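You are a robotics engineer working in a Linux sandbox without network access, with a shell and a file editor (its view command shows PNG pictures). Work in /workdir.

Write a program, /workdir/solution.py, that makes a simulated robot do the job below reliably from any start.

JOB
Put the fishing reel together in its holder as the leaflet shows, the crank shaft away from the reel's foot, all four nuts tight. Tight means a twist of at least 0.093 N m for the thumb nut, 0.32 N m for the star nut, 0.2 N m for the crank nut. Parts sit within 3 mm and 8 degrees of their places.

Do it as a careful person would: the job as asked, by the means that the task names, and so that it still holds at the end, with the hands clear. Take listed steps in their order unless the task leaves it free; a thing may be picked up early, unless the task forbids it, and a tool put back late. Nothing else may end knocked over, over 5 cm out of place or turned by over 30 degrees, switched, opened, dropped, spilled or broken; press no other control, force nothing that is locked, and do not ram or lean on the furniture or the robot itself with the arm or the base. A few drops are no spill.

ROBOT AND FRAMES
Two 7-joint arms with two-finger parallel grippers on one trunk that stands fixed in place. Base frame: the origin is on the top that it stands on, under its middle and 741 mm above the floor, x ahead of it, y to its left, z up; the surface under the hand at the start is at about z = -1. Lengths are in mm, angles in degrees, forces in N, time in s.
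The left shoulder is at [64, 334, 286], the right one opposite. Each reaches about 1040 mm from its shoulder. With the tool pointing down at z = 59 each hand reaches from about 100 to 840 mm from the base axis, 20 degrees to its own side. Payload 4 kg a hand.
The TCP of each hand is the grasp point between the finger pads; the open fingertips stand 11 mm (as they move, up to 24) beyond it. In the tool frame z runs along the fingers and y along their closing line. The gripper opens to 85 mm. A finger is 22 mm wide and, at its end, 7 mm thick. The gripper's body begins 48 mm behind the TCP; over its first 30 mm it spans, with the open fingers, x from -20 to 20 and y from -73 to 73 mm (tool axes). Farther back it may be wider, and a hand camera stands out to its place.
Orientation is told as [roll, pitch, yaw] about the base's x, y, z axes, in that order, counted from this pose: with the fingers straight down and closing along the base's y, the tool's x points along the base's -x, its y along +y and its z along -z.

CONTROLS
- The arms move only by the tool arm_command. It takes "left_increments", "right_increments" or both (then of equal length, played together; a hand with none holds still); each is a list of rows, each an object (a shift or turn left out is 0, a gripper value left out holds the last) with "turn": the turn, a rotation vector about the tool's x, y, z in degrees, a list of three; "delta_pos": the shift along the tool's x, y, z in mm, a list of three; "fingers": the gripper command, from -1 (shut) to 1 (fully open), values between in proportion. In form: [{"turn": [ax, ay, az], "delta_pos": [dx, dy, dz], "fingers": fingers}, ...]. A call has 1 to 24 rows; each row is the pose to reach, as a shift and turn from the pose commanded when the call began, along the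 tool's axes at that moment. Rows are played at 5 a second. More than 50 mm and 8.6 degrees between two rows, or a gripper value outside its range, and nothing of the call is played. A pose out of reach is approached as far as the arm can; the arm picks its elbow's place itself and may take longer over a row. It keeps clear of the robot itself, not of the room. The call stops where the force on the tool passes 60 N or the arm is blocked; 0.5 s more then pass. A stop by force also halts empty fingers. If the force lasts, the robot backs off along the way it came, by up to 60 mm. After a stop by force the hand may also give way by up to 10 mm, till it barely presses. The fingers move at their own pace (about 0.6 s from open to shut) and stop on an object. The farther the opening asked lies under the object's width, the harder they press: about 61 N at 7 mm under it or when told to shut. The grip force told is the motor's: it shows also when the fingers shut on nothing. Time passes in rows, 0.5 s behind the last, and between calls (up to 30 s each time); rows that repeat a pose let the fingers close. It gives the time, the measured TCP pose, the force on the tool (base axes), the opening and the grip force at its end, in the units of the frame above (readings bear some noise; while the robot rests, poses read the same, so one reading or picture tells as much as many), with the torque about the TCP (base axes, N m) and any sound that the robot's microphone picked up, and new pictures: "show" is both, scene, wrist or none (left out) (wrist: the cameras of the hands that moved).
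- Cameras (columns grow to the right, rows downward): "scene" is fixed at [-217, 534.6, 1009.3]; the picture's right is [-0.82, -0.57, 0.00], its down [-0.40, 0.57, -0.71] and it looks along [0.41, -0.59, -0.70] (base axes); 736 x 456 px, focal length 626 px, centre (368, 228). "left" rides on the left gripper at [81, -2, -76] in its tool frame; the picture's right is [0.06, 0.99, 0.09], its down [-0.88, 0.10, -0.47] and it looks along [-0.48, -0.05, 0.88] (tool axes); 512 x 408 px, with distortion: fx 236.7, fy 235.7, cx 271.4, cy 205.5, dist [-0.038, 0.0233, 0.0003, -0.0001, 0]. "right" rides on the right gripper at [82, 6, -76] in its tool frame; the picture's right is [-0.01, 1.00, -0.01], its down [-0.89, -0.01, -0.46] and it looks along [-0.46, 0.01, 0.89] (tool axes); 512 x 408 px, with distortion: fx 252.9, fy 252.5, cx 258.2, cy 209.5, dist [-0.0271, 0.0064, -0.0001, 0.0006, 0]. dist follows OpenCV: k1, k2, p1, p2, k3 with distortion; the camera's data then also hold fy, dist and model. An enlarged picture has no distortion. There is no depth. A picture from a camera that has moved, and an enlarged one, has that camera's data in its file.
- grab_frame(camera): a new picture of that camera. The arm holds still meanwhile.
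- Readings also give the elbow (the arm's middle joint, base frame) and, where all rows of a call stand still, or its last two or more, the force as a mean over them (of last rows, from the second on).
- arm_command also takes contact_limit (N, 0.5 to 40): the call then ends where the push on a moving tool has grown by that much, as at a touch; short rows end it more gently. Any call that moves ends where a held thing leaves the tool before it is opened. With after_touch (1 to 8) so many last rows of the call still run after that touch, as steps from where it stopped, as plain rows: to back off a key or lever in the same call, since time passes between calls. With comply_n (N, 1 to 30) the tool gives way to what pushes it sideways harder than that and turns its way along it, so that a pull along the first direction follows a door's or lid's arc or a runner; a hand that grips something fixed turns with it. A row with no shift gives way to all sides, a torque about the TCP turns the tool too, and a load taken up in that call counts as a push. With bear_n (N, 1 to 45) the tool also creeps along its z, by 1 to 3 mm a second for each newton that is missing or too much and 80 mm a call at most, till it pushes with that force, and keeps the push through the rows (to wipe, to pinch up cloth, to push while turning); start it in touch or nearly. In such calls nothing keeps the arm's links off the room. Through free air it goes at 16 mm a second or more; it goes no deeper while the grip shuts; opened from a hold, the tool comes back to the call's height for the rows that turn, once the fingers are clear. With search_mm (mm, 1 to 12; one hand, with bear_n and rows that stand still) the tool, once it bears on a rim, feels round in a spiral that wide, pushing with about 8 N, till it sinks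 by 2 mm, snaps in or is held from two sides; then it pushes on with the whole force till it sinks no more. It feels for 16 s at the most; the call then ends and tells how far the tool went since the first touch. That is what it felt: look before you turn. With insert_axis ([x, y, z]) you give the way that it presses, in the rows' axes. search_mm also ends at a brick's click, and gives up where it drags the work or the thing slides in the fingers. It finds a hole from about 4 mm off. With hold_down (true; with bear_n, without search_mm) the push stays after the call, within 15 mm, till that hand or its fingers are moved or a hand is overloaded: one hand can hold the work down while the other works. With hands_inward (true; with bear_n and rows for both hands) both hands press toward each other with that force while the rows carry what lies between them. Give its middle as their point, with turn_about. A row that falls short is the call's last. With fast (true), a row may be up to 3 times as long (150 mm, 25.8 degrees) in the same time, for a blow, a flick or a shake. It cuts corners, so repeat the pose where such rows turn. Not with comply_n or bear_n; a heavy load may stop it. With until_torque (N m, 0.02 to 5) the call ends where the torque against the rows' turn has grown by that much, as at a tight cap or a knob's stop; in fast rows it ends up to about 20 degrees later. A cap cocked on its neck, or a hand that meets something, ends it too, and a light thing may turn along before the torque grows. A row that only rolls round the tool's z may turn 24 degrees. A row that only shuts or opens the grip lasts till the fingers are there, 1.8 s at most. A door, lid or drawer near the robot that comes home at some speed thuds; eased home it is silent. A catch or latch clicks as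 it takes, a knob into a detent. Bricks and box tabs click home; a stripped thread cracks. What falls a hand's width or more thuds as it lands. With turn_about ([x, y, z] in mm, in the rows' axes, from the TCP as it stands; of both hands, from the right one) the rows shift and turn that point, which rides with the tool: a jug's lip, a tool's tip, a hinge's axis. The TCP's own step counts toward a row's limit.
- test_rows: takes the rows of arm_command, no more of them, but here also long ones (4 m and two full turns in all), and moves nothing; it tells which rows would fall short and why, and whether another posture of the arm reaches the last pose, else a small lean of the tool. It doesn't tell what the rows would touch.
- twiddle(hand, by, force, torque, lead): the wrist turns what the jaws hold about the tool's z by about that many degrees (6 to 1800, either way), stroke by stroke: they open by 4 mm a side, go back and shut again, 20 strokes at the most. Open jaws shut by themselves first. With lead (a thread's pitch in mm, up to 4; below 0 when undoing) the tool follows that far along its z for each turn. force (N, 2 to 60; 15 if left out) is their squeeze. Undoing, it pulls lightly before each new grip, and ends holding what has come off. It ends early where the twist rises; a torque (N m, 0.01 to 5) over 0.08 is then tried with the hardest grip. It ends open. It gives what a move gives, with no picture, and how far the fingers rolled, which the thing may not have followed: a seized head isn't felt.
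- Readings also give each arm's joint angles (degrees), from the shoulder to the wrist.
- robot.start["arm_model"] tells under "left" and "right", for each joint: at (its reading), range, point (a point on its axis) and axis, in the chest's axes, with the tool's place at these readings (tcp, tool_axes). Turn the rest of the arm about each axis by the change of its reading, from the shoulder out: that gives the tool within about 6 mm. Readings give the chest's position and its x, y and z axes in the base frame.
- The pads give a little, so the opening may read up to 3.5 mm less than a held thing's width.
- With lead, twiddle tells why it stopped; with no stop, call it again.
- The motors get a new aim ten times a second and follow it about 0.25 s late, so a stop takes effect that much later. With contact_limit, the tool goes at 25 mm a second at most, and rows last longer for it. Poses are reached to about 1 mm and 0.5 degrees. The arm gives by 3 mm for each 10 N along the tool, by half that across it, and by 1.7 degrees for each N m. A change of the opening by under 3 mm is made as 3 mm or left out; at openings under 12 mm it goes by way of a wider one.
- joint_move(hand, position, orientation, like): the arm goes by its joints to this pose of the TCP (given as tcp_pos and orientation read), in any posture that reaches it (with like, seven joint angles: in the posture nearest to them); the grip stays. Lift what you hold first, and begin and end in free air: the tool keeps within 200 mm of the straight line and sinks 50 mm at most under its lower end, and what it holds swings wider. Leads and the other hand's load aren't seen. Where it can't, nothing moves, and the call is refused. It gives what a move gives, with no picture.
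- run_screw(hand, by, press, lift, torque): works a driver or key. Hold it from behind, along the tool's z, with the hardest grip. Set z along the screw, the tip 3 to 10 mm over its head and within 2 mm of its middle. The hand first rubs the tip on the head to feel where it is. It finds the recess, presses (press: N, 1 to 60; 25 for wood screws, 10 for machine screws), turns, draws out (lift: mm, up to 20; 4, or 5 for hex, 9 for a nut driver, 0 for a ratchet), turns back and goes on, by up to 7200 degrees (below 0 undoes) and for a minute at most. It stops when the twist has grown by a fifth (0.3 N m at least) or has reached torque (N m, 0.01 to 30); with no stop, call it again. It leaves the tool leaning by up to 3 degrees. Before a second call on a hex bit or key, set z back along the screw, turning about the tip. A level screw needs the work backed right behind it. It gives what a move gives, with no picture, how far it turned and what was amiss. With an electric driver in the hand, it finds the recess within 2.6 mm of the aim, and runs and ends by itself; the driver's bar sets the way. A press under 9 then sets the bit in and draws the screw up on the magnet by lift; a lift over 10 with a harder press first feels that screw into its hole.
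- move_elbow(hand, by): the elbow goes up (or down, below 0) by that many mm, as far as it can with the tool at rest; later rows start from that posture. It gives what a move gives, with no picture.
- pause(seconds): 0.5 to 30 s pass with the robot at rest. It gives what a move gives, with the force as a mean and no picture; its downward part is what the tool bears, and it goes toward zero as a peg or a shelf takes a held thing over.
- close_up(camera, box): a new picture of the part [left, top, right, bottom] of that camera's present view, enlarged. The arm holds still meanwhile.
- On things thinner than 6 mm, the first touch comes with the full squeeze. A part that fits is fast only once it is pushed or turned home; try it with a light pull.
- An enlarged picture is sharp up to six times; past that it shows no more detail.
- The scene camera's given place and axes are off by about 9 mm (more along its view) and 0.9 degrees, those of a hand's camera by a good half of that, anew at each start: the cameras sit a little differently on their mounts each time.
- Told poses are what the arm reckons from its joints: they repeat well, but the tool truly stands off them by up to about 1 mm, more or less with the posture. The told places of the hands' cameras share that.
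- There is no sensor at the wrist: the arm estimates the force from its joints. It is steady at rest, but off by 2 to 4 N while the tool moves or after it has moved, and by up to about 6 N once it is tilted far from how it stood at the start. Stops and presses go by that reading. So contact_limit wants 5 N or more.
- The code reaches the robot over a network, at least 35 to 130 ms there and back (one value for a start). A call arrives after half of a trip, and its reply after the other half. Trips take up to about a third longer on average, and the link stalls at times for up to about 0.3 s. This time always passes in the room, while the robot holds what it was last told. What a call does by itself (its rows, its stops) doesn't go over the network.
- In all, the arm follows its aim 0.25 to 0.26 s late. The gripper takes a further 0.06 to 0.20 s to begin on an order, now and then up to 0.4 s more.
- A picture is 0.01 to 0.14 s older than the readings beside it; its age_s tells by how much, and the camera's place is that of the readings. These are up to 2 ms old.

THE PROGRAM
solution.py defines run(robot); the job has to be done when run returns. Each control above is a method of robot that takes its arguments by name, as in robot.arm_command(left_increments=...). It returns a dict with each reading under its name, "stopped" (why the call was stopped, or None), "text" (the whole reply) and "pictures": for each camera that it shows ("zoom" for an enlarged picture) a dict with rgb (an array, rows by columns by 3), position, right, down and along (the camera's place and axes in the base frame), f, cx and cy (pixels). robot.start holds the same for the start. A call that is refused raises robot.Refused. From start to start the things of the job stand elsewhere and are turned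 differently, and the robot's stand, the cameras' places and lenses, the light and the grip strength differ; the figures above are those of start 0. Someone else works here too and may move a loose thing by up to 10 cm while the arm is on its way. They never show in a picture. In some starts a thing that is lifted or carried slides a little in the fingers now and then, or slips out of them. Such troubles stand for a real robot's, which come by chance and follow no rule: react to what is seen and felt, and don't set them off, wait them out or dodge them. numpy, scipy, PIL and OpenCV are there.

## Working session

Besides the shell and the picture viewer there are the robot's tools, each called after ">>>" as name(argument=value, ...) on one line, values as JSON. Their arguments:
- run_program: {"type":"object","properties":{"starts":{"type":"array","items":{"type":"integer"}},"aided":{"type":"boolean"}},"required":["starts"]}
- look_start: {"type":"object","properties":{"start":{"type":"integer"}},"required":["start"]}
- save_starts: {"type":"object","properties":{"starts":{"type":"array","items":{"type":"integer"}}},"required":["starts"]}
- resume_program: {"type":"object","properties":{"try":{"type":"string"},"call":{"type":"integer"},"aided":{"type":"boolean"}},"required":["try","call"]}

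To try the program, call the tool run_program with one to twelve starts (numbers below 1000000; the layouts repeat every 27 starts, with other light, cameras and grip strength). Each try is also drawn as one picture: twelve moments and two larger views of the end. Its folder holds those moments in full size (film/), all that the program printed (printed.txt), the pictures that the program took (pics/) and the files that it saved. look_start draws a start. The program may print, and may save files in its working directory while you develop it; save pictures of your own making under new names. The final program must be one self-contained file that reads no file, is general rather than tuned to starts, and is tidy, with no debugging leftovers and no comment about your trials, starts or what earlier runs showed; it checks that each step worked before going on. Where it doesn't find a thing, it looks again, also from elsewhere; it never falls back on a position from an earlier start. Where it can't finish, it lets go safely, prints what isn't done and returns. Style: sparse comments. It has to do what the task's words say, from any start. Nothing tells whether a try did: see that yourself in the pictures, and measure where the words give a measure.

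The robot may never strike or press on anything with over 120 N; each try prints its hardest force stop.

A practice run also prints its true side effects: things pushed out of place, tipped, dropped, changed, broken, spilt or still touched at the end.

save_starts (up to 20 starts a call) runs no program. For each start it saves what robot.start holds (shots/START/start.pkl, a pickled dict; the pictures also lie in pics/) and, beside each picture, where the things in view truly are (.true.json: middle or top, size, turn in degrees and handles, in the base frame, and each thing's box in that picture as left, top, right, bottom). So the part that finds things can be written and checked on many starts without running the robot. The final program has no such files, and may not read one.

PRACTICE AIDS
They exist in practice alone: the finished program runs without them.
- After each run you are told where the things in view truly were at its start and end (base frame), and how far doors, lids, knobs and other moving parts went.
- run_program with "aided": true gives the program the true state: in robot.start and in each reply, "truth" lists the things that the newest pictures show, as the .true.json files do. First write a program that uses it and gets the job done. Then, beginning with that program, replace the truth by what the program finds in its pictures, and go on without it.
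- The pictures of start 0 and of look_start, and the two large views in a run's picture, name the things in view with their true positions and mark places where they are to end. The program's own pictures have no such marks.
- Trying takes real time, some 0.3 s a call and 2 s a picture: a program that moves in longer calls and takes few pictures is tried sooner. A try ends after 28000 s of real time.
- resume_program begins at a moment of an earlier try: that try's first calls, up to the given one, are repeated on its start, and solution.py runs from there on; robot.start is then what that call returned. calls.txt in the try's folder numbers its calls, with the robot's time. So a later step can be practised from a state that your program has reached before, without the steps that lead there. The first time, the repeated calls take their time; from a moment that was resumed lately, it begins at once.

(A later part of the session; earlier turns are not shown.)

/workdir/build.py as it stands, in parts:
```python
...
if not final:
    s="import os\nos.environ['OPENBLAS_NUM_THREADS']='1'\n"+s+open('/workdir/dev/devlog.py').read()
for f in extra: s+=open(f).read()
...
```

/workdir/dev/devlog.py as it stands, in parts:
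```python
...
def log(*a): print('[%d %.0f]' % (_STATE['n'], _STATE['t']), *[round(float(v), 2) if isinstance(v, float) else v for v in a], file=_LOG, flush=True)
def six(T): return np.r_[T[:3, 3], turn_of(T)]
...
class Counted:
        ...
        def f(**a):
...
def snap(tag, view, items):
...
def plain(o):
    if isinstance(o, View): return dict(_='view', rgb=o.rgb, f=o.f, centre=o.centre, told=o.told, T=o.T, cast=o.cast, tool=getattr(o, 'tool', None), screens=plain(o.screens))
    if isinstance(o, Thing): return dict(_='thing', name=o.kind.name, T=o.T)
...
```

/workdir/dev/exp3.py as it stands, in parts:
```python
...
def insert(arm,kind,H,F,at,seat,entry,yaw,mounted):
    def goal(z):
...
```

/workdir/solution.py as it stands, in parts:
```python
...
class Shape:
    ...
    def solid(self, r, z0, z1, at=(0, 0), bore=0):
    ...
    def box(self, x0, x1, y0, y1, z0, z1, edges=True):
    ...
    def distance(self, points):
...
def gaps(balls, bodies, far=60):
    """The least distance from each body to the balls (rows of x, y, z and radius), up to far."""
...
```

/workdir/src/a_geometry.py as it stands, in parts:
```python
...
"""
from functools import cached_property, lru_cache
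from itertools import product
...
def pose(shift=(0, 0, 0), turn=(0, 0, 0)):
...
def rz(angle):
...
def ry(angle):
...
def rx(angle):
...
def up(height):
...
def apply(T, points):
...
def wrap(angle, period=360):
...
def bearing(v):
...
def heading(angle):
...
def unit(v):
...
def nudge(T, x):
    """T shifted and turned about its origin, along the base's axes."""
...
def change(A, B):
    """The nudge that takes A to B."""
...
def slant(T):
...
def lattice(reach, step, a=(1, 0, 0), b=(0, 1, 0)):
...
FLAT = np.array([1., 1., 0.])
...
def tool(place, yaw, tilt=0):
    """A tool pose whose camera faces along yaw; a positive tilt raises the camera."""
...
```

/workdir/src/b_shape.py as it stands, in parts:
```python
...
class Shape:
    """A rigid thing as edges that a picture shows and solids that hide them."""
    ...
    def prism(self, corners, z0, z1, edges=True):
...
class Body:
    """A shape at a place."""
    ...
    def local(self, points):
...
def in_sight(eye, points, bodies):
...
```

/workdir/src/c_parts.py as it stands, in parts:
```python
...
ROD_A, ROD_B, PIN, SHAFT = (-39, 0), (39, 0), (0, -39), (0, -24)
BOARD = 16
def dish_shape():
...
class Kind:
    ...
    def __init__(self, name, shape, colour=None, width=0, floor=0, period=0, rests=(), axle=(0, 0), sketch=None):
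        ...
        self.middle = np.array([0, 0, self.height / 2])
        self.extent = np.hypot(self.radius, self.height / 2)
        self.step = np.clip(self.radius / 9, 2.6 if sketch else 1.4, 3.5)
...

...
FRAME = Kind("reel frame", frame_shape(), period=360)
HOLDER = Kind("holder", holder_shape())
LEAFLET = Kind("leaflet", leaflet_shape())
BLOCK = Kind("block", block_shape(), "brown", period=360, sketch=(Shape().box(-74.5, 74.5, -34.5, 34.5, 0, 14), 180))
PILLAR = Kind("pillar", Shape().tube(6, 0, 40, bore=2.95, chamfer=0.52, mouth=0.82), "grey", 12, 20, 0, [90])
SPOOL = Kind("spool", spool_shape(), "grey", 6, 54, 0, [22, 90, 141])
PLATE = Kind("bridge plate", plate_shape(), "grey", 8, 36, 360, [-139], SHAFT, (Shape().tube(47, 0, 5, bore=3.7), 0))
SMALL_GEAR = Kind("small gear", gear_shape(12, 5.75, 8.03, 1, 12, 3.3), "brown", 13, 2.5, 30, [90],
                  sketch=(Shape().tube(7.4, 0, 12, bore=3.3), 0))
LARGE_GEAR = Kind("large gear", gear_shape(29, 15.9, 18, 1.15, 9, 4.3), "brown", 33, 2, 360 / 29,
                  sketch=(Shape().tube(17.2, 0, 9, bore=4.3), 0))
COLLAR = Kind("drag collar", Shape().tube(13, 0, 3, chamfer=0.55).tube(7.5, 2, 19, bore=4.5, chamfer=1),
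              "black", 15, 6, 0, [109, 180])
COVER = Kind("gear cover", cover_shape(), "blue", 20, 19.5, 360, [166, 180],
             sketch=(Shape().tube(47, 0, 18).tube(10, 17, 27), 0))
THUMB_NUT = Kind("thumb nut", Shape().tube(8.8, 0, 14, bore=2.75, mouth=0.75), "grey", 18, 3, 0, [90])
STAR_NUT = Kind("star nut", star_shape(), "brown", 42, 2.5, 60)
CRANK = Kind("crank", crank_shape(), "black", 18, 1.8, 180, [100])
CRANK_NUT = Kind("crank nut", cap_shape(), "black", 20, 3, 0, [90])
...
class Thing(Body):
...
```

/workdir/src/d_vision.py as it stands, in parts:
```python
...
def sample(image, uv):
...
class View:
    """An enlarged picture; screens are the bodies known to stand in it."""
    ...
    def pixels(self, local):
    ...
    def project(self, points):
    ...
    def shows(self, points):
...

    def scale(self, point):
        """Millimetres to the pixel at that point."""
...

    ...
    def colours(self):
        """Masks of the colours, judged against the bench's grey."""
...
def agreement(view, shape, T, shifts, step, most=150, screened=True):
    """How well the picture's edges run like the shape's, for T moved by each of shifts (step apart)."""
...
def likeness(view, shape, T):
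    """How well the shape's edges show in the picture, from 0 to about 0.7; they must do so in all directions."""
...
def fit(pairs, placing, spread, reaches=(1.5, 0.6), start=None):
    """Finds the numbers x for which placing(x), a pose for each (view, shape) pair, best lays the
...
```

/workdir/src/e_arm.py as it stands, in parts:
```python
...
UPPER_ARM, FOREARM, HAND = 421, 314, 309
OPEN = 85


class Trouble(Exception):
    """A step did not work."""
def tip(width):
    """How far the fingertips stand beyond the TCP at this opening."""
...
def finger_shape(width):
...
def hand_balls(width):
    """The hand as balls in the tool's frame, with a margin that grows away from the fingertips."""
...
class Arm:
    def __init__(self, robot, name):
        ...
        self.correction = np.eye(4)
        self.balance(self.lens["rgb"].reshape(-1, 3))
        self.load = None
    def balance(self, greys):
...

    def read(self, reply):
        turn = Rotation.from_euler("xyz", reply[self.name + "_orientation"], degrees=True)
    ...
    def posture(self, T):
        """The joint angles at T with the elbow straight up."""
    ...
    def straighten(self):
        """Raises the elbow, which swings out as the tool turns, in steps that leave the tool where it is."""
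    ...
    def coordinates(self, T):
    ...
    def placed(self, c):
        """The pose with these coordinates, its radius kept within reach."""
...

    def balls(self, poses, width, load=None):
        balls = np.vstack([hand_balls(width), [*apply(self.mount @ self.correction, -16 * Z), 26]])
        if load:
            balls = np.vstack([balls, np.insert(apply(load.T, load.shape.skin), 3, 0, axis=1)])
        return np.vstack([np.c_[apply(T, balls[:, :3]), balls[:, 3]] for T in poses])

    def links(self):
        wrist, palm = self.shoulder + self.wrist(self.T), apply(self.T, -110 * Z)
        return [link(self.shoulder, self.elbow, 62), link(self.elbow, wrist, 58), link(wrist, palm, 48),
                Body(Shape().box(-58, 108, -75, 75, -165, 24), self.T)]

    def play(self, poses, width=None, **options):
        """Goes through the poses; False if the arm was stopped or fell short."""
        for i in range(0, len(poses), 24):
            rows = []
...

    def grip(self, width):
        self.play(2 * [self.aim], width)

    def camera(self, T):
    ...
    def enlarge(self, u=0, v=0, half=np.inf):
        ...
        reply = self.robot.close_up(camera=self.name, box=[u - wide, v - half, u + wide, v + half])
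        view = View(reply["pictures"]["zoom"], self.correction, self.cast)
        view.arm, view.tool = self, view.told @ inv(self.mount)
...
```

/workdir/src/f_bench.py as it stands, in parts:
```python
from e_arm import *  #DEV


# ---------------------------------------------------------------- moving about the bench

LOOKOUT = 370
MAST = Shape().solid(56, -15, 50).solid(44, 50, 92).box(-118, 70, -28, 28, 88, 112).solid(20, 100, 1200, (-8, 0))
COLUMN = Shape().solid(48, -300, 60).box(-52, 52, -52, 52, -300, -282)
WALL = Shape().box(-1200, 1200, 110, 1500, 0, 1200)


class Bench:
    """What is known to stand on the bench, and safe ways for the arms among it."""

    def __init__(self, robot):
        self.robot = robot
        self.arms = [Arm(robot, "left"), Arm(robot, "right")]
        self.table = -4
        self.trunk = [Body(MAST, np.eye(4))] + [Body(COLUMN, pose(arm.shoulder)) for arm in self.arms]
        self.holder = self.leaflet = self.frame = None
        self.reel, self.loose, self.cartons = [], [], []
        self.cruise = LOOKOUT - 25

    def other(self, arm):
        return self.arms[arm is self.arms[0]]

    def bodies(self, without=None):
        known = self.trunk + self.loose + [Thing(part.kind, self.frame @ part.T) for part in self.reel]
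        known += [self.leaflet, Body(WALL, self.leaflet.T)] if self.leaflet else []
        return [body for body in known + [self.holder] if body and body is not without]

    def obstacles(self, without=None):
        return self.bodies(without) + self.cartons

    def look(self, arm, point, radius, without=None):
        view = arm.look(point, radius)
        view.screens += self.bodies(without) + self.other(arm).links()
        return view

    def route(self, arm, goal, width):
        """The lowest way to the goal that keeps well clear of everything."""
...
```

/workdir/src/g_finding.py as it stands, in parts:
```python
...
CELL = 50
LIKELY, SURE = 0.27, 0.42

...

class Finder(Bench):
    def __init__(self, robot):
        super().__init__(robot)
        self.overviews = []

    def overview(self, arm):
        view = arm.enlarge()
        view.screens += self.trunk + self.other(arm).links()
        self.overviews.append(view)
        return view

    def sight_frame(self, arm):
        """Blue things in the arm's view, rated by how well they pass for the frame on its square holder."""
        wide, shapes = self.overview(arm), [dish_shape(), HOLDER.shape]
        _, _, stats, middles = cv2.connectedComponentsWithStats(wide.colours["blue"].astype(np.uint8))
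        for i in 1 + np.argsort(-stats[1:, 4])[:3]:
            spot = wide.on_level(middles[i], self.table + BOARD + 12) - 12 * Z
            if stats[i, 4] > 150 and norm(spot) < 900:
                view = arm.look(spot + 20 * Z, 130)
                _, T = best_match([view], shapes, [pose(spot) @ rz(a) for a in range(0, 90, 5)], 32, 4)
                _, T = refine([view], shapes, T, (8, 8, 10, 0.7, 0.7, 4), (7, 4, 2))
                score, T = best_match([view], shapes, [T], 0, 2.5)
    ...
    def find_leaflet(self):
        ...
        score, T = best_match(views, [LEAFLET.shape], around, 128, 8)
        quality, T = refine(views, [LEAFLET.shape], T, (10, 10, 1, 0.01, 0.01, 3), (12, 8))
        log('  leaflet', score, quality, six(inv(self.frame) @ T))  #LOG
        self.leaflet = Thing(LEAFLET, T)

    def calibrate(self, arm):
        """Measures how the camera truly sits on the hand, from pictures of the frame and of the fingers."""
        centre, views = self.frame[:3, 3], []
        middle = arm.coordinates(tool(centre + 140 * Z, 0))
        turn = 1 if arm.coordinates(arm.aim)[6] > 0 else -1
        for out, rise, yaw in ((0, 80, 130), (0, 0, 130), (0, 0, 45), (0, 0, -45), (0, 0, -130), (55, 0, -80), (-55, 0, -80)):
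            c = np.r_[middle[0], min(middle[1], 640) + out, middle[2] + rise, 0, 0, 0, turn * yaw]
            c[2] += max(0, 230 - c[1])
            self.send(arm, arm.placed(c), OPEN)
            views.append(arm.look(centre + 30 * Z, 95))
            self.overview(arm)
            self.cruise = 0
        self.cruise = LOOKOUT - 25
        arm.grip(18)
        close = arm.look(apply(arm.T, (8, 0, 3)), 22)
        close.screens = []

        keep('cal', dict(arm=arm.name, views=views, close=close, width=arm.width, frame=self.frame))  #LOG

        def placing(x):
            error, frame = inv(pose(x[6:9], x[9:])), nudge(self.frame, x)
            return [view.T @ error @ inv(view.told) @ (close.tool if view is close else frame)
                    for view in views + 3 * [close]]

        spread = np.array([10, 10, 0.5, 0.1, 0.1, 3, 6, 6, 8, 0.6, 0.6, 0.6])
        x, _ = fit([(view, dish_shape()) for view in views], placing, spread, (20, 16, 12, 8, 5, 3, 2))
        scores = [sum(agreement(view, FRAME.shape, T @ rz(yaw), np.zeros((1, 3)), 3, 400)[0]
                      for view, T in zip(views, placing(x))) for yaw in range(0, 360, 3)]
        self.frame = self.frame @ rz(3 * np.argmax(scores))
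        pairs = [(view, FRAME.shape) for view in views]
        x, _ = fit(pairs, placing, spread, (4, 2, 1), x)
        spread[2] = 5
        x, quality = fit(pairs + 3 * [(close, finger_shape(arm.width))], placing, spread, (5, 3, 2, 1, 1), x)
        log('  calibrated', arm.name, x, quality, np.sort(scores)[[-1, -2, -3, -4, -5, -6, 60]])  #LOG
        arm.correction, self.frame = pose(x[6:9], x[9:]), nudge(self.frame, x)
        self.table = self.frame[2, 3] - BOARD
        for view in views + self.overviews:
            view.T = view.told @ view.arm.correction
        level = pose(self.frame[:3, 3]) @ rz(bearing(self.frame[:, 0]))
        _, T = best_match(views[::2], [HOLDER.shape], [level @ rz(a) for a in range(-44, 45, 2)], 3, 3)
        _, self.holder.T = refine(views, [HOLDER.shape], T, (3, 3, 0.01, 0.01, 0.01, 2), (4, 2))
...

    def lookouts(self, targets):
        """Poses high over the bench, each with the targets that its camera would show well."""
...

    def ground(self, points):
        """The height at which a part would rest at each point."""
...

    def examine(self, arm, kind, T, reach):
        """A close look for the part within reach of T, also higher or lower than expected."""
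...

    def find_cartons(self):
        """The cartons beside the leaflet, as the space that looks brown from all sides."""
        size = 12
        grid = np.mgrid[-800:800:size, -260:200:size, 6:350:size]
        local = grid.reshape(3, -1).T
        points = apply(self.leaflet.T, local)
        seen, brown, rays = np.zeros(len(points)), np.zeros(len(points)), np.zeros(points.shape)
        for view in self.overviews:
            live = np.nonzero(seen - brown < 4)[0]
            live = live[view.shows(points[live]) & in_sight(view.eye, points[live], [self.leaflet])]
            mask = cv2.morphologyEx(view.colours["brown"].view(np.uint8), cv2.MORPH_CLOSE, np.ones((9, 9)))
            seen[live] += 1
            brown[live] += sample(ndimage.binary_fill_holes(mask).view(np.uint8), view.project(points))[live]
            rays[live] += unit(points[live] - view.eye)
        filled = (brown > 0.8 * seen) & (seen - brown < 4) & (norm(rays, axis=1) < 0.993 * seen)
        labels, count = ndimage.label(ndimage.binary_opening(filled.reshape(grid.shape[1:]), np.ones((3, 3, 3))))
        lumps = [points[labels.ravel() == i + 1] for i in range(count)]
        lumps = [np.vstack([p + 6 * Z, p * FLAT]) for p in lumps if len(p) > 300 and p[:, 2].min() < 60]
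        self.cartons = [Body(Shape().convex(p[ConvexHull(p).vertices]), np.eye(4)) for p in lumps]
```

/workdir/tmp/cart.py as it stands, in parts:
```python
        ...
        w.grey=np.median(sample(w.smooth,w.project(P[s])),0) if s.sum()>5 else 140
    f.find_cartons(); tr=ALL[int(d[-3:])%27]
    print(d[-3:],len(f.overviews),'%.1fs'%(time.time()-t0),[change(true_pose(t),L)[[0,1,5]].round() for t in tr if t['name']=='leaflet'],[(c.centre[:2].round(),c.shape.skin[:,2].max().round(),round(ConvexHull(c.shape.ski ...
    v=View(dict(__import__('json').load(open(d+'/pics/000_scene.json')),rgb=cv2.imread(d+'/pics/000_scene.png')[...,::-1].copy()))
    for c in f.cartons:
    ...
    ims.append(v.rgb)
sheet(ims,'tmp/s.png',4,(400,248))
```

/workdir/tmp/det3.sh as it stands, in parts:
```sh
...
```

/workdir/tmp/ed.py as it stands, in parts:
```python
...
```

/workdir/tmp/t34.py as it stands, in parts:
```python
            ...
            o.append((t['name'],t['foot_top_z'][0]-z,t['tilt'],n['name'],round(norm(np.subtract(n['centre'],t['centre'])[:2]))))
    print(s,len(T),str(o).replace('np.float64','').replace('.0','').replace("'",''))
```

```bash
cd /workdir; python3 - <<'EOF'
import sys; sys.path.insert(0,'tmp')
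from ed import *
between('src/g_finding.py','    def find_cartons(',None,'''    def find_cartons(self):
        """The cartons beside the leaflet: footprints that look brown from all sides, as high as they do so."""
        masks = []
        for view in self.overviews:
            mask = cv2.morphologyEx(view.colours["brown"].view(np.uint8), cv2.MORPH_CLOSE, np.ones((7, 7)))
            masks.append(ndimage.binary_fill_holes(mask).view(np.uint8))

        def votes(points):
            seen = np.array([view.shows(points) & in_sight(view.eye, points, [self.leaflet]) for view in self.overviews])
            return seen, seen & [sample(mask, view.project(points)) > 0 for view, mask in zip(self.overviews, masks)]

        grid = np.mgrid[-850:850:8, -300:200:8, 4:5]
        points = apply(self.leaflet.T, grid.reshape(3, -1).T)
        (seen, brown), (seen_above, brown_above) = votes(points), votes(points + 65 * Z)
        filled = (brown & (brown_above | ~seen_above)).sum(0) > 0.55 * seen.sum(0)
        filled &= self.ground(points) < self.table + 5
        labels, count = ndimage.label(ndimage.binary_opening(filled.reshape(grid.shape[1:3]), np.ones((3, 3))))
        self.cartons = []
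        for foot in (points[labels.ravel() == i + 1] for i in range(count)):
            if len(foot) > 70 and self.leaflet.local(foot)[:, 1].max() > -50:
                for height in range(110, 321, 30):
                    seen, brown = votes(foot + height * Z)
                    if brown.sum() + 20 < 0.12 * seen.sum():
                        break
                corners = foot[ConvexHull(foot[:, :2]).vertices, :2]
                self.cartons.append(Body(Shape().prism(corners, -20, height, edges=False), up(self.table)))
''')
sub('tmp/cart.py',"f.find_cartons();","f.table=L[2,3]; f.trunk=[]; f.reel=[]; f.holder=None; f.loose=[]; f.find_cartons();")
sub('tmp/cart.py',"    v=View(dict(","""    g=np.mgrid[250:-420:-3,-900:900:3]; P=apply(L,np.c_[g[1].ravel(),g[0].ravel(),g[0].ravel()*0]); A=np.zeros((len(P),3)); W=np.zeros(len(P))+1e-6
    for w in f.overviews:
        s=w.shows(P)*unit(w.eye-P)[:,2]**4; A+=sample(w.smooth,w.project(P))/w.grey*130*s[:,None]; W+=s
    im=(A/W[:,None]).clip(0,255).astype('u1').reshape(*g.shape[1:],3).copy()
    def poly(S,col): q=apply(inv(L),S); cv2.polylines(im,[cv2.convexHull(np.c_[(q[:,0]+900)/3,(250-q[:,1])/3].astype('i4'))],True,col,1)
    for c in f.cartons: poly(c.shape.skin,(255,0,0))
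    cv2.putText(im,d[-3:],(2,14),0,.5,(255,255,0),1); ims.append(im); continue
    v=View(dict(""")
sub('tmp/cart.py',"4,(400,248)","3,(600,224)")
EOF
python3 tmp/cart.py 2>&1 | sed 's/np.float64//g; s/array//g; s/  */ /g; s/[()]//g'
```

```text
112 22 1.9s [[ 3., 1., -0.]] [[697., 207.], 230.0, 14.6, [ 608., -697.], 320.0, 2.7, [ 760., -757.], 320.0, 2.5, [ 596., -1021.], 320.0, 4.0] [[610.0, -702.0], 291.0, [609.0, -702.0], 291.0]
115 23 1.9s [[ 1., 0., -0.]] [[609., 216.], 260.0, 16.9, [ 580., -782.], 320.0, 7.7, [ 618., -963.], 320.0, 6.9] [[526.0, -764.0], 291.0]
127 24 2.4s [[ 2., -1., -0.]] [[914., 164.], 320.0, 25.5, [ 223., -576.], 320.0, 31.1] [[206.0, -456.0], 158.0]
109 23 2.0s [[-1., 0., 0.]] [[265., 564.], 320.0, 31.5, [ 972., -209.], 320.0, 24.0] [[235.0, 450.0], 167.0, [851.0, -178.0], 297.0]
113 23 1.8s [[ 2., -1., -0.]] [[633., 223.], 260.0, 18.3, [ 718., -699.], 320.0, 8.0] [[639.0, -693.0], 294.0]
122 23 2.2s [[-1., 0., 0.]] [[871., 165.], 320.0, 28.5, [ 138., -518.], 320.0, 18.3] [[138.0, -519.0], 71.0, [815.0, 175.0], 91.0]
123 23 1.8s [[2., 0., 0.]] [[597., 157.], 260.0, 15.9, [ 637., -826.], 230.0, 19.8] [[614.0, -793.0], 78.0, [586.0, 149.0], 98.0]
124 22 2.1s [[ 3., -0., -0.]] [[628., 235.], 320.0, 24.4, [ 703., -809.], 320.0, 24.7] [[609.0, 201.0], 91.0]
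129 23 1.7s [[ 2., -1., 0.]] [[696., 583.], 320.0, 20.0, [ 651., -359.], 200.0, 14.3] [[689.0, 581.0], 100.0]
131 23 2.0s [[1., 1., 0.]] [[860., 158.], 200.0, 14.0, [ 239., -505.], 320.0, 23.7] []
132 22 1.7s [[1., 1., 0.]] [[697., 629.], 320.0, 17.9, [ 664., -330.], 230.0, 17.3] [[655.0, 583.0], 165.0]
```

View /workdir/tmp/s.png

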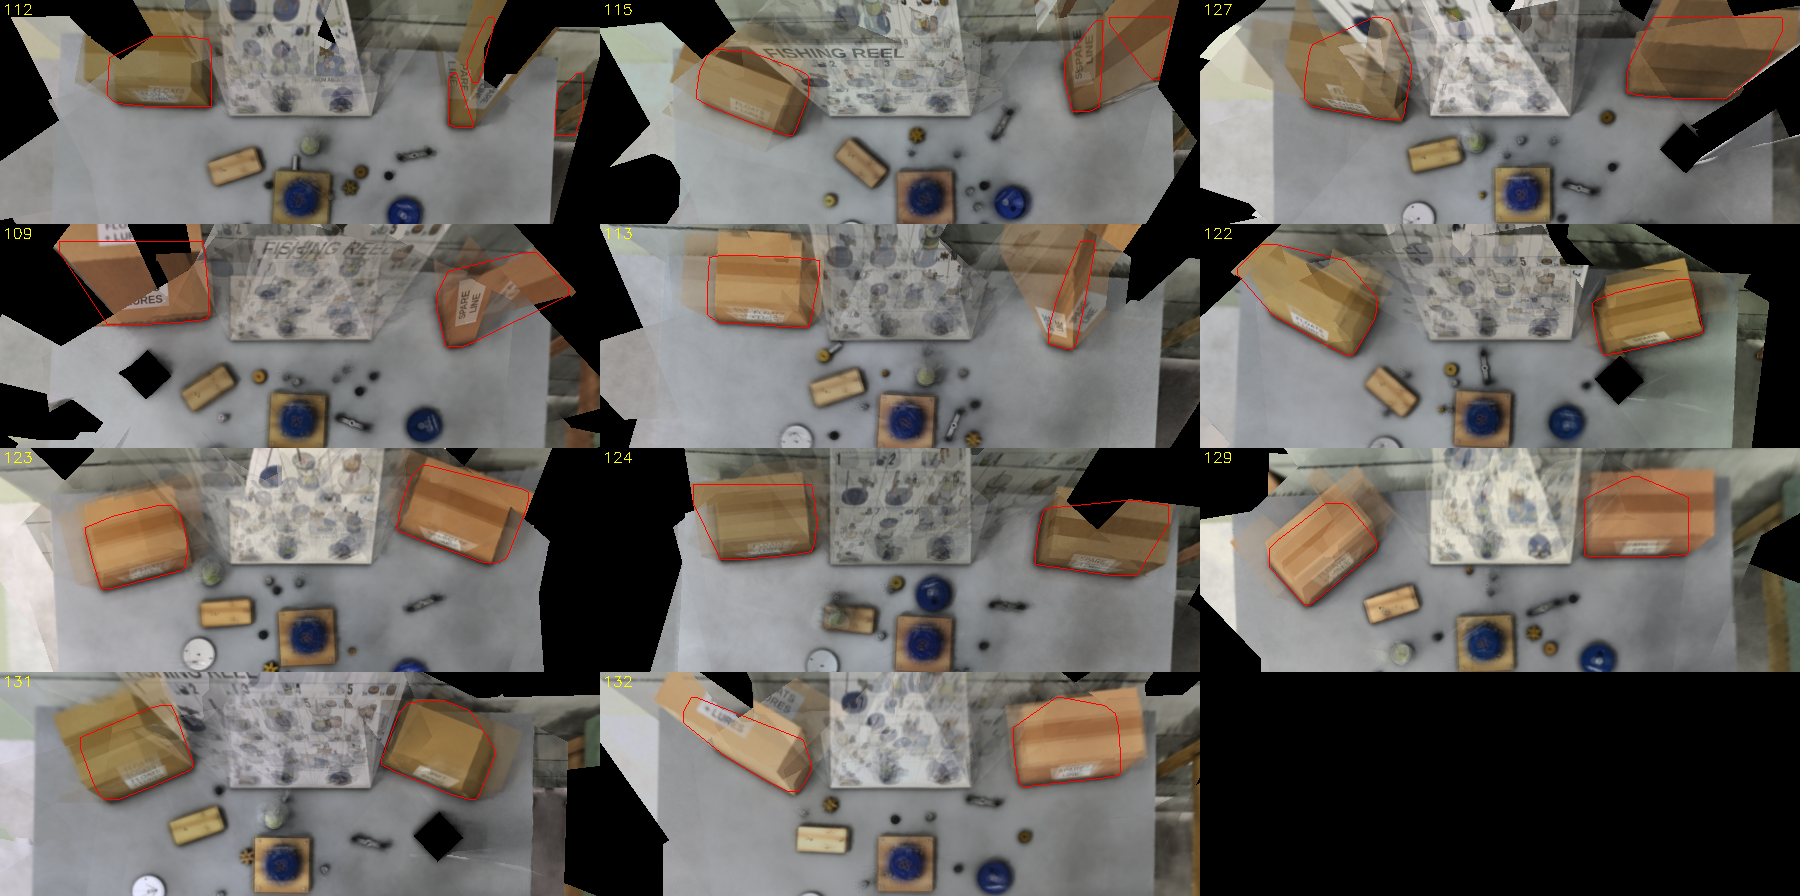

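```bash
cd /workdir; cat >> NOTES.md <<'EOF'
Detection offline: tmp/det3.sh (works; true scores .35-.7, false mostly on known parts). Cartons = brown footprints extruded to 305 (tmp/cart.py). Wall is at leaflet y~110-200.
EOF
python3 - <<'EOF'
import sys; sys.path.insert(0,'tmp')
from ed import *
# ---- arm
between('src/e_arm.py','        self.balance(self.lens','    def read(','''        self.grey = np.median(self.lens["rgb"][:250], axis=(0, 1))
        self.load = self.load_seen = None

''')
sub('src/e_arm.py','self.correction, self.cast)','self.correction, self.grey)')
between('src/e_arm.py','    def balls(','    def links(','''    def balls(self, poses, width, load=None):
        """The arm, its hand and the load at each of the poses."""
        hand = np.vstack([hand_balls(width), [*apply(self.mount @ self.correction, -16 * Z), 26]])
        if load:
            hand = np.vstack([hand, np.insert(apply(load.T, load.shape.skin), 3, 0, axis=1)])
        balls = []
        for T in poses:
            wrist, lean = self.wrist(T), np.radians(self.posture(T)[1])
            elbow = UPPER_ARM * (np.sin(lean) * unit(wrist * FLAT) + np.cos(lean) * Z)
            limbs = self.shoulder + np.r_[np.linspace(wrist, elbow, 6)[1:], np.linspace(elbow / 2, elbow, 4)]
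            balls += [np.c_[apply(T, hand[:, :3]), hand[:, 3]], np.insert(limbs, 3, 56, axis=1)]
        return np.vstack(balls)

''')
sub('src/e_arm.py','''    def grip(self, width):
        self.play(2 * [self.aim], width)
''','''    def feel(self, goal, step):
        """Goes toward the goal till the tool touches something; True if it did."""
        return not self.line(goal, step, contact_limit=8)

    def rise(self, height):
        return self.line(up(height) @ self.aim, 10, rest=True)

    def grip(self, width):
        self.play(2 * [self.aim], width)
''')
open('src/f_bench.py','w').write('''from e_arm import *  #DEV


# ---------------------------------------------------------------- moving about the bench

LOOKOUT = 370
MAST = Shape().solid(56, -15, 50).solid(44, 50, 92).box(-118, 70, -28, 28, 88, 112).solid(20, 100, 1200, (-8, 0))
COLUMN = Shape().solid(48, -300, 60).box(-52, 52, -52, 52, -300, -282)
WALL = Shape().box(-1200, 1200, 110, 1500, 0, 1200)
OVER_REEL = Shape().solid(56, -140, 0)


class Bench:
    """What is known to stand on the bench, and safe ways for the arms among it."""

    def __init__(self, robot):
        self.robot = robot
        self.arms = [Arm(robot, "left"), Arm(robot, "right")]
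        self.table = -4
        self.trunk = [Body(MAST, np.eye(4))] + [Body(COLUMN, pose(arm.shoulder)) for arm in self.arms]
        self.holder = self.leaflet = self.frame = None
        self.reel, self.loose, self.cartons = [], [], []
        self.cruise = LOOKOUT - 25

    def other(self, arm):
        return self.arms[arm is self.arms[0]]

    @property
    def reel_top(self):
        return max(part.T[2, 3] + part.kind.height for part in self.reel)

    def bodies(self, without=()):
        known = self.trunk + self.loose + [self.holder]
        known += [Thing(part.kind, self.frame @ part.T) for part in self.reel if part not in without]
        known += [self.leaflet, Body(WALL, self.leaflet.T)] if self.leaflet else []
        return [body for body in known if body and body not in without]

    def obstacles(self, without=()):
        return self.bodies(without) + self.cartons

    def look(self, arm, point, radius, without=()):
        view = arm.look(point, radius)
        view.screens += self.bodies(without) + self.other(arm).links()
        return view

    def route(self, arm, goal, width):
        """The lowest way to the goal that keeps well clear of everything, and the clearance that it lacks."""
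        a, b = arm.coordinates(arm.aim), arm.coordinates(goal)
        bodies = self.obstacles() + self.other(arm).links()
        bodies += [Body(OVER_REEL, self.frame @ up(self.reel_top))] if self.reel else []
        ends = [arm.balls([T], width, arm.load) for T in (arm.aim, goal)]
        wanted = np.minimum(gaps(np.vstack(ends), bodies) - 2, 20)
        hang = max(c[2] - (balls[:, 2] - balls[:, 3]).min() for c, balls in zip((a, b), ends))
        lowest = max(a[2], b[2], self.table + self.cruise + hang)
        ways = []
        for radius, rise in product((None, 300, 190), (0, 35, 70, 120, 190, 290)):
            height = min(lowest + rise, max(lowest, 420))
            stops = [np.r_[c[0], r or c[1], height, c[3:]] for c, r in ((a, None), (a, radius), (b, radius), (b, None))]
            poses = arm.path([a, *stops, b], 30 if arm.load else 42) or [goal]
            lack = max((wanted - gaps(arm.balls(poses, width, arm.load), bodies, 25)).max(), 0)
            ways.append((lack + 10 * (max(map(arm.strain, poses)) > max(1.03, arm.strain(arm.aim))), poses))
            if ways[-1][0] < 3:
                break
        return min(ways, key=lambda way: way[0])

    def travel(self, arm, goal, width=None):
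        for _ in range(2):
            lack, poses = self.route(arm, goal, arm.width if width is None else width)
            if lack > 3: log('  tight route', arm.name, lack, arm.coordinates(arm.aim), arm.coordinates(goal))  #LOG
            if lack > 15:
                raise Trouble("no free way for the %s arm" % arm.name)
            if norm(change(arm.aim, poses[0])[:3]) > 48:
                arm.line(poses[0], 30)
            if abs(arm.joints[2]) > 28 and len(poses) > 3 and not arm.load:
                top = int(np.argmax([round(T[2, 3]) for T in poses]))
                if not arm.play(poses[:top + 1]):
                    break
                arm.straighten()
                poses = poses[top:]
            if arm.play(poses, width) and arm.line(goal, width=width, rest=True):
                return
            if arm.stopped:
                break
            arm.straighten()
        raise Trouble("the %s arm was held up on its way" % arm.name)

    def park(self, arm, point):
        """Keeps this arm folded up, away from the point and from the reel."""
        def nearness(T):
            return -min(norm((T[:3, 3] - point)[:2]), 400) - min(norm((T - self.frame)[:2, 3]), 450) / 2

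        now, bodies = arm.coordinates(arm.aim), self.obstacles() + self.other(arm).links()
        folded = abs(now[1] - 235) + abs(now[2] - 410) < 10
        spots = [arm.placed([arm.side * azimuth, 235, 410, 0, 0, 0, 0]) for azimuth in range(-150, 151, 15)]
        for T in sorted(spots, key=lambda T: nearness(T) + abs(bearing(arm.wrist(T)) - now[0]) / 4):
            if folded and nearness(arm.aim) < nearness(T) + 30:
                return
            if gaps(arm.balls([T], OPEN), bodies).min() > 30 and self.route(arm, T, OPEN)[0] < 12:
                return self.travel(arm, T, OPEN)

    def send(self, arm, goal, width=None):
        """Makes room for the arm and takes it to the goal."""
        self.park(self.other(arm), goal[:3, 3])
        self.travel(arm, goal, width)
''')
# ---- finder
between('src/g_finding.py','class Finder','    def sight_frame','''class Finder(Bench):
    def __init__(self, robot, wanted):
        super().__init__(robot)
        self.wanted, self.overviews, self.stands = wanted, [], []

    def cells(self):
        points = lattice(600, CELL) + (self.frame[:3, 3] * FLAT if self.reel else [300, 0, 0]) + self.table * Z
        if not self.leaflet:
            return points[(points[:, 0] > 0) & (points[:, 0] < 500)]
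        return points[abs(self.leaflet.local(points)[:, 1] + 380) < 320]

    def overview(self, arm):
        view, cells = arm.enlarge(), self.cells()
        view.screens += self.trunk + self.other(arm).links()
        cells = cells[view.shows(cells)]
        if len(cells) > 12:
            view.grey = arm.grey = np.median(sample(view.smooth, view.project(cells)), axis=0)
        self.overviews = self.overviews[:30] + [view]
        return view

''')
sub('src/g_finding.py','_, T = refine([view], shapes, T, (8,','T = refine([view], shapes, T, (8,')
sub('src/g_finding.py','''        quality, T = refine(views, [LEAFLET.shape], T, (10, 10, 1, 0.01, 0.01, 3), (12, 8))
        log('  leaflet', score, quality, six(inv(self.frame) @ T))  #LOG
        self.leaflet = Thing(LEAFLET, T)''','''        log('  leaflet', score, six(T))  #LOG
        self.leaflet = Thing(LEAFLET, T)
        self.measure_leaflet()

    def measure_leaflet(self):
        T = up(self.table - self.leaflet.T[2, 3]) @ self.leaflet.T
        self.leaflet.T = refine(self.overviews, [LEAFLET.shape], T, (10, 10, 0.1, 0.01, 0.01, 3), (12, 8, 5))''')
between('src/g_finding.py','    def calibrate(','    def lookouts(','''    def calibrate(self, arm):
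        """Measures the frame and how the camera sits on the hand, from pictures all round and a touch."""
        centre, views = self.frame[:3, 3], []
        middle = arm.coordinates(tool(centre + 140 * Z, 0))
        turn = 1 if arm.coordinates(arm.aim)[6] > 0 else -1
        for out, rise, yaw in ((0, 80, 130), (0, 0, 130), (0, 0, 45), (0, 0, -45), (0, 0, -130), (55, 0, -80), (-55, 0, -80)):
            c = np.r_[middle[0], min(middle[1], 640) + out, middle[2] + rise, 0, 0, 0, turn * yaw]
            c[2] += max(0, 230 - c[1])
            self.send(arm, arm.placed(c), OPEN)
            views.append(arm.look(centre + 30 * Z, 95))
            self.overview(arm)
            self.cruise = 0

        def placing(x):
            error = inv(pose(x[6:9], x[9:]))
            return [view.T @ error @ inv(view.told) @ nudge(self.frame, x) for view in views]

        spread = (10, 10, 0.5, 0.1, 0.1, 3, 6, 6, 8, 0.6, 0.6, 0.6)
        x, _ = fit([(view, dish_shape()) for view in views], placing, spread, (20, 16, 12, 8, 5, 3, 2))
        scores = [sum(agreement(view, FRAME.shape, T @ rz(yaw), np.zeros((1, 3)), 3, 400)[0]
                      for view, T in zip(views[::2], placing(x)[::2])) for yaw in range(0, 360, 3)]
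        self.frame = self.frame @ rz(3 * np.argmax(scores))
        x, quality = fit([(view, FRAME.shape) for view in views], placing, spread, (4, 2, 1, 1), x)
        log('  calibrated', arm.name, x, quality)  #LOG
        if quality < 0.45:
            raise Trouble("the reel frame could not be measured")
        arm.correction, self.frame = pose(x[6:9], x[9:]), nudge(self.frame, x)
        self.touch_rod(arm)
        self.cruise = LOOKOUT - 25
        for view in views + self.overviews:
            view.T = view.told @ view.arm.correction
        level = pose(self.frame[:3, 3]) @ rz(bearing(self.frame[:, 0]))
        _, T = best_match(views[::2], [HOLDER.shape], [level @ rz(a) for a in range(-44, 45, 2)], 3, 3)
        self.holder.T = refine(views, [HOLDER.shape], T, (3, 3, 0.01, 0.01, 0.01, 2), (4, 2))
        self.table = self.frame[2, 3] - BOARD

    def touch_rod(self, arm):
        """Pictures leave open how high the cameras sit; a fingertip laid on a rod's end settles that."""
        yaw = bearing(-arm.aim[:, 0])
        rods = [tool(apply(self.frame, (*at, FRAME.height)), yaw) @ pose((0, 3, -tip(0))) for at in (ROD_A, ROD_B)]
        T = min(rods, key=arm.strain)
        if arm.strain(up(30) @ T) > 0.97 or arm.strain(T) > 0.97:
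            return
        self.travel(arm, up(30) @ T, 0)
        if arm.feel(up(-14) @ T, 2) and arm.rise(4) and arm.feel(up(-8) @ arm.aim, 0.7):
            error = arm.T[2, 3] - T[2, 3]
            log('  touch', arm.name, error, arm.width, arm.force)  #LOG
            self.frame = up(error) @ self.frame
            for each in self.arms:
                each.correction = inv(each.mount) @ up(-error) @ each.mount @ each.correction
        arm.rise(30)

''')
between('src/g_finding.py','    def lookouts(','    def ground(','''    def lookouts(self, cells):
        """Poses high over the bench, each with the cells that its camera would show well."""
        obstacles, bodies = self.obstacles(), [body for body in self.bodies(self.loose + self.reel) if body is not self.holder]
        for arm, azimuth, radius, yaw in product(self.arms, range(-140, 141, 20), (220, 360, 500), range(-100, 101, 50)):
            T = arm.placed([azimuth, radius, self.table + LOOKOUT, 0, 0, 0, yaw])
            if arm.side * azimuth >= -80 and gaps(arm.balls([T], OPEN), obstacles).min() > 40:
                eye, uv = arm.camera(T)[:3, 3], arm.pixels(T, cells)
                shown = ((uv > 22) & (uv < np.array(arm.lens["rgb"].shape[1::-1]) - 22)).all(1)
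                shown &= unit(eye - cells)[:, 2] > 0.72
                shown[shown] = in_sight(eye, cells[shown] + 10 * Z, bodies + [Body(finger_shape(OPEN), T)])
                yield arm, T, shown

''')
between('src/g_finding.py','    def examine(',None,'''    def examine(self, arm, kind, T, reach, without=()):
        """A close look for the part within reach of T, also higher or lower than expected."""
        view = self.look(arm, apply(T, kind.middle), kind.extent + reach + 2, without)
        thing = locate([view], kind, T, reach)
        if thing.score < 0.55:
            raised = locate([view], kind, T, reach, 6)
            thing = raised if raised.score > thing.score + 0.08 and raised.T[2, 3] > self.table - 3 else thing
        return thing, view

    def scan(self, arm, cells, sought):
        """Searches these cells from where the arm stands, for each (kind, rest) that is still missing."""
        wide, uv = self.overview(arm), arm.pixels(arm.T, cells + 10 * Z)
        middles = np.array([*product((0.195, 0.5, 0.805), repeat=2)]) * arm.lens["rgb"].shape[1::-1]
        nearest = norm(uv[:, None] - middles, axis=2).argmin(1)
        tiles = {i: arm.enlarge(*middles[i], 80) for i in set(nearest)}
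        cells = [(cell, tiles[i]) for cell, i in zip(cells, nearest) if busy(tiles[i], cell)]
        for kind, rest in sought:
            if self.missing(kind) <= 0:
                continue
            for view in [wide, *tiles.values()]:
                view.screens[1:] = self.bodies([t for t in self.loose if t.score < SURE]) + self.other(arm).links()
            found = [suspects(wide if kind.radius > 25 else tile, kind, rest, cell, self.ground) for cell, tile in cells]
            tried = []
            for _, T in sorted((f for f in found if f[0] > 0.2), key=lambda f: -f[0]):
                doubtful = [t for t in self.loose if t.score < SURE]
                taken = any(overlap(t, Thing(kind, T)) for t in self.loose + tried if t not in doubtful)
                if not taken and self.missing(kind) > 0 and len(tried) < 2 + 2 * self.wanted.count(kind):
                    tried.append(Thing(kind, T))
                    thing, view = self.examine(arm, kind, T, 7, doubtful)
                    if thing.score > LIKELY: log('    suspect', kind.name, rest, _, thing.score, thing.middle)  #LOG
                    self.note(thing)
        wide.screens[1:] = self.trunk + self.other(arm).links()

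    def search(self, sought, stands, near=None, least=0):
        """Looks over the bench, or round one place, from fresh lookouts till nothing sought is missing."""
        cells = self.cells()
        centre, reach = (self.frame[:3, 3], 420) if near is None else (near, 110)
        weights = np.exp(-(norm((cells - centre) * FLAT, axis=1) / reach) ** 2)
        cells, weights = cells[weights > 0.07], weights[weights > 0.07]
        lookouts = list(self.lookouts(cells))
        for count in range(stands):
            if count >= least and all(self.missing(kind) <= 0 for kind, _ in sought):
                break

            def gain(lookout):
                arm, T, shown = lookout
                used = sum(norm(arm.camera(T)[:3, 3] - eye) < 90 for eye in self.stands[-8:])
                return weights[shown].sum() * 0.6 ** used * np.exp(-norm(change(arm.aim, T)) / 3000)

            arm, T, shown = max(lookouts, key=gain)
            self.stands.append(arm.camera(T)[:3, 3])
            log('  stand', arm.name, arm.coordinates(T), shown.sum(), [k.name for k, r in sought if not r and self.missing(k) > 0])  #LOG
            try:
                self.send(arm, T, OPEN)
            except Trouble:
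                continue
            self.scan(arm, cells[shown], sought)
            weights[shown] *= 0.12

    def find_cartons(self):
        """The cartons beside the leaflet: footprints that look brown from all sides, taken as tall."""
        grid = np.mgrid[-850:850:8, -300:200:8, 4:5]
        points = apply(self.leaflet.T, grid.reshape(3, -1).T)
        votes = np.zeros(len(points))
        for view in self.overviews:
            mask = cv2.morphologyEx(view.colours["brown"].view(np.uint8), cv2.MORPH_CLOSE, np.ones((7, 7)))
            mask = ndimage.binary_fill_holes(mask).view(np.uint8)
            seen, seen_above = (view.shows(p) & in_sight(view.eye, p, [self.leaflet]) for p in (points, points + 65 * Z))
            brown, brown_above = (sample(mask, view.project(p)) > 0 for p in (points, points + 65 * Z))
            votes += seen * ((brown & (brown_above | ~seen_above)) - 0.55)
        filled = (votes > 0) & (self.ground(points) < self.table + 5)
        labels, count = ndimage.label(ndimage.binary_opening(filled.reshape(grid.shape[1:3]), np.ones((3, 3))))
        feet = [points[labels.ravel() == i + 1] for i in range(count)]
        self.cartons = [Body(Shape().prism(foot[ConvexHull(foot[:, :2]).vertices, :2], -20, 305), up(self.table))
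                        for foot in feet if len(foot) > 70 and self.leaflet.local(foot)[:, 1].max() > -50]

    def survey(self):
        self.find_frame()
        self.find_leaflet()
        for arm in self.arms:
            self.calibrate(arm)
        self.measure_leaflet()
        kinds = sorted(set(self.wanted), key=lambda kind: -kind.radius - 100 * (kind is SPOOL))
        self.search([(kind, 0) for kind in kinds] + [(SPOOL, 22), (PILLAR, 90), (BLOCK, 0)], 6, least=3)
        self.find_cartons()
        self.cruise = 80
        log('surveyed', six(self.frame), *[(t.kind.name, round(t.score, 2), t.middle.round().tolist()) for t in self.loose])  #LOG

    def find(self, kind, near=None):
        """Searches for a part, first round the place where it was last."""
        sought = [(kind, rest) for rest in (0, *kind.rests)]
        if near is not None:
            self.search(sought, 3, near)
        if not self.known(kind) or self.known(kind)[0].score < 0.35:
            self.search(sought, 6)
''')
EOF
cat > src/h_grasps.py <<'EOF'
from g_finding import *  #DEV


# ---------------------------------------------------------------- choosing a grasp

def pad_place(kind, tilt, upward):
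    """Where in the part's frame the fingertips' end goes, so that tilted pads hold as much of it as they
    can and stay off the bench. Both frames have y along the closing line; upward is the vertical."""
    ends = lattice(20, 0.5, b=Z) + (kind.floor + 20) * Z
    across, _, along = ry(tilt)[:3, :3].T
    corners = ends[:, None] + [11 * across, -11 * across]
    free = corners[..., 2].min(1) > kind.floor - 0.01
    if upward[2] < 0.5:
        free &= (corners @ upward).min(1) > (kind.shape.skin @ upward).min() + 1.6
    axis = np.linspace(kind.floor, kind.height, 40)[:, None] * Z - ends[:, None]
    depth = np.minimum(11 - abs(axis @ across), axis @ along)
    return ends[np.argmax(free * np.sqrt(depth.clip(0)).sum(1))]


class Grasp:
    """A way to hold a part: spun about its axis and tilted about the fingers' closing line."""

    def __init__(self, arm, thing, spin, tilt):
        self.arm, self.thing, self.spin, self.tilt = arm, thing, spin, tilt
        kind = thing.kind
        upward = (thing.T @ rz(spin))[2, :3]
        end = pad_place(kind, tilt, upward) if tilt else kind.floor * Z
        self.tool = pose((*kind.axle, 0)) @ rz(spin) @ tool(end, 0, tilt) @ up(-tip(kind.width))
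        self.opening, self.cost, self.seat = kind.width + 14, 0, None

    def poses(self, T):
        """The tool at the part, just over it and well back from it."""
        at = T @ self.tool
        tips = apply(at, [(x, 0, tip(self.opening)) for x in (-11, 11)])[:, 2].min()
        over = up(max(apply(T, self.thing.shape.skin)[:, 2].max() - tips, 0) + 7) @ at
        return [at, over, over @ up(-60)]


class Planner(Finder):
    def __init__(self, robot, wanted):
        super().__init__(robot, wanted)
        self.failed = []

    def awkwardness(self, arm, poses, width, bodies):
        """A cost for working at these poses, from the joints' ends and the nearness of other things."""
        strain = max(map(arm.strain, poses))
        if strain > 0.97:
            return np.inf
        balls = arm.balls(poses, width)
        clear = gaps(balls, bodies, 30)
        if clear.min() < 0.5 or (balls[:, 2] - balls[:, 3]).min() < self.table - 1:
            return np.inf
        repeats = sum(a is arm and norm(change(T, poses[0])) < 25 for a, T in self.failed)
        return 8 * np.exp(-clear / 5).sum() + 2 * strain ** 4 + 4 * repeats

    def rate(self, grasp):
        arm, thing = grasp.arm, grasp.thing
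        poses, bodies = grasp.poses(thing.T), self.obstacles([thing])
        lean = 180 - slant(poses[0])
        if lean > 62 or (grasp.tilt and abs(poses[0][2, 1]) > 0.1):
            return np.inf
        cost = self.awkwardness(arm, poses, grasp.opening, bodies)
        if cost > 3:
            narrow = 1 + self.awkwardness(arm, poses, thing.kind.width + 7, bodies)
            if narrow < cost:
                cost, grasp.opening = narrow, thing.kind.width + 7
        hidden = cost < np.inf and not in_sight(arm.camera(poses[1])[:3, 3], thing.middle[None], bodies)[0]
        return cost + lean / 20 + 2 * hidden + abs(arm.coordinates(poses[0])[6]) / 300

    def grasps(self, thing, tilts):
        spins = range(0, 360, {STAR_NUT: 60, CRANK: 180}.get(thing.kind, 15))
        found = [Grasp(arm, thing, spin, tilt) for arm, spin, tilt in product(self.arms, spins, tilts)]
        for grasp in found:
            grasp.cost = self.rate(grasp) + 0.4 * (grasp.arm.T[2, 3] > LOOKOUT + 20)
        return sorted((grasp for grasp in found if grasp.cost < np.inf), key=lambda grasp: grasp.cost)

    def mounting_cost(self, arm, step, yaw):
        """The cost of fitting the part with the camera facing along yaw, in the frame's axes."""
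        kind = step.kind
        T = self.frame @ tool(np.add((*step.at, step.seat + kind.floor + tip(kind.width)), (*kind.axle, 0)), yaw)
        poses = [T, up(self.reel_top + 15 - step.seat) @ T]
        cost = self.awkwardness(arm, poses, step.opening, self.obstacles(self.reel if step.twist else ()))
        turn = arm.coordinates(T)[6]
        return cost + (abs(turn - STROKE) / 30 if step.twist else abs(turn) / 300)

    def direct(self, thing, step):
        """The best grasp that also serves for fitting the part, with the seat that suits it."""
        period = (not step.twist and thing.kind.period) or 15
        mounting = lru_cache(None)(lambda arm, yaw: self.mounting_cost(arm, step, yaw))
        grasps = self.grasps(thing, [0])
        for grasp in grasps:
            cost, yaw = min((mounting(grasp.arm, round((yaw + grasp.spin) / 15) % 24 * 15), yaw)
                            for yaw in step.yaw + np.arange(0, 359, period))
            grasp.cost, grasp.seat = grasp.cost + cost, pose((*step.at, step.seat)) @ rz(yaw)
        return min((grasp for grasp in grasps if grasp.cost < np.inf), key=lambda grasp: grasp.cost, default=None)

    def free_spot(self, arm, load, without=()):
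        """A tool pose that stands the load upright on open bench near the reel."""
        bodies = self.obstacles(without)
        spots = self.holder.T[:3, 3] - BOARD * Z + lattice(300, 20)
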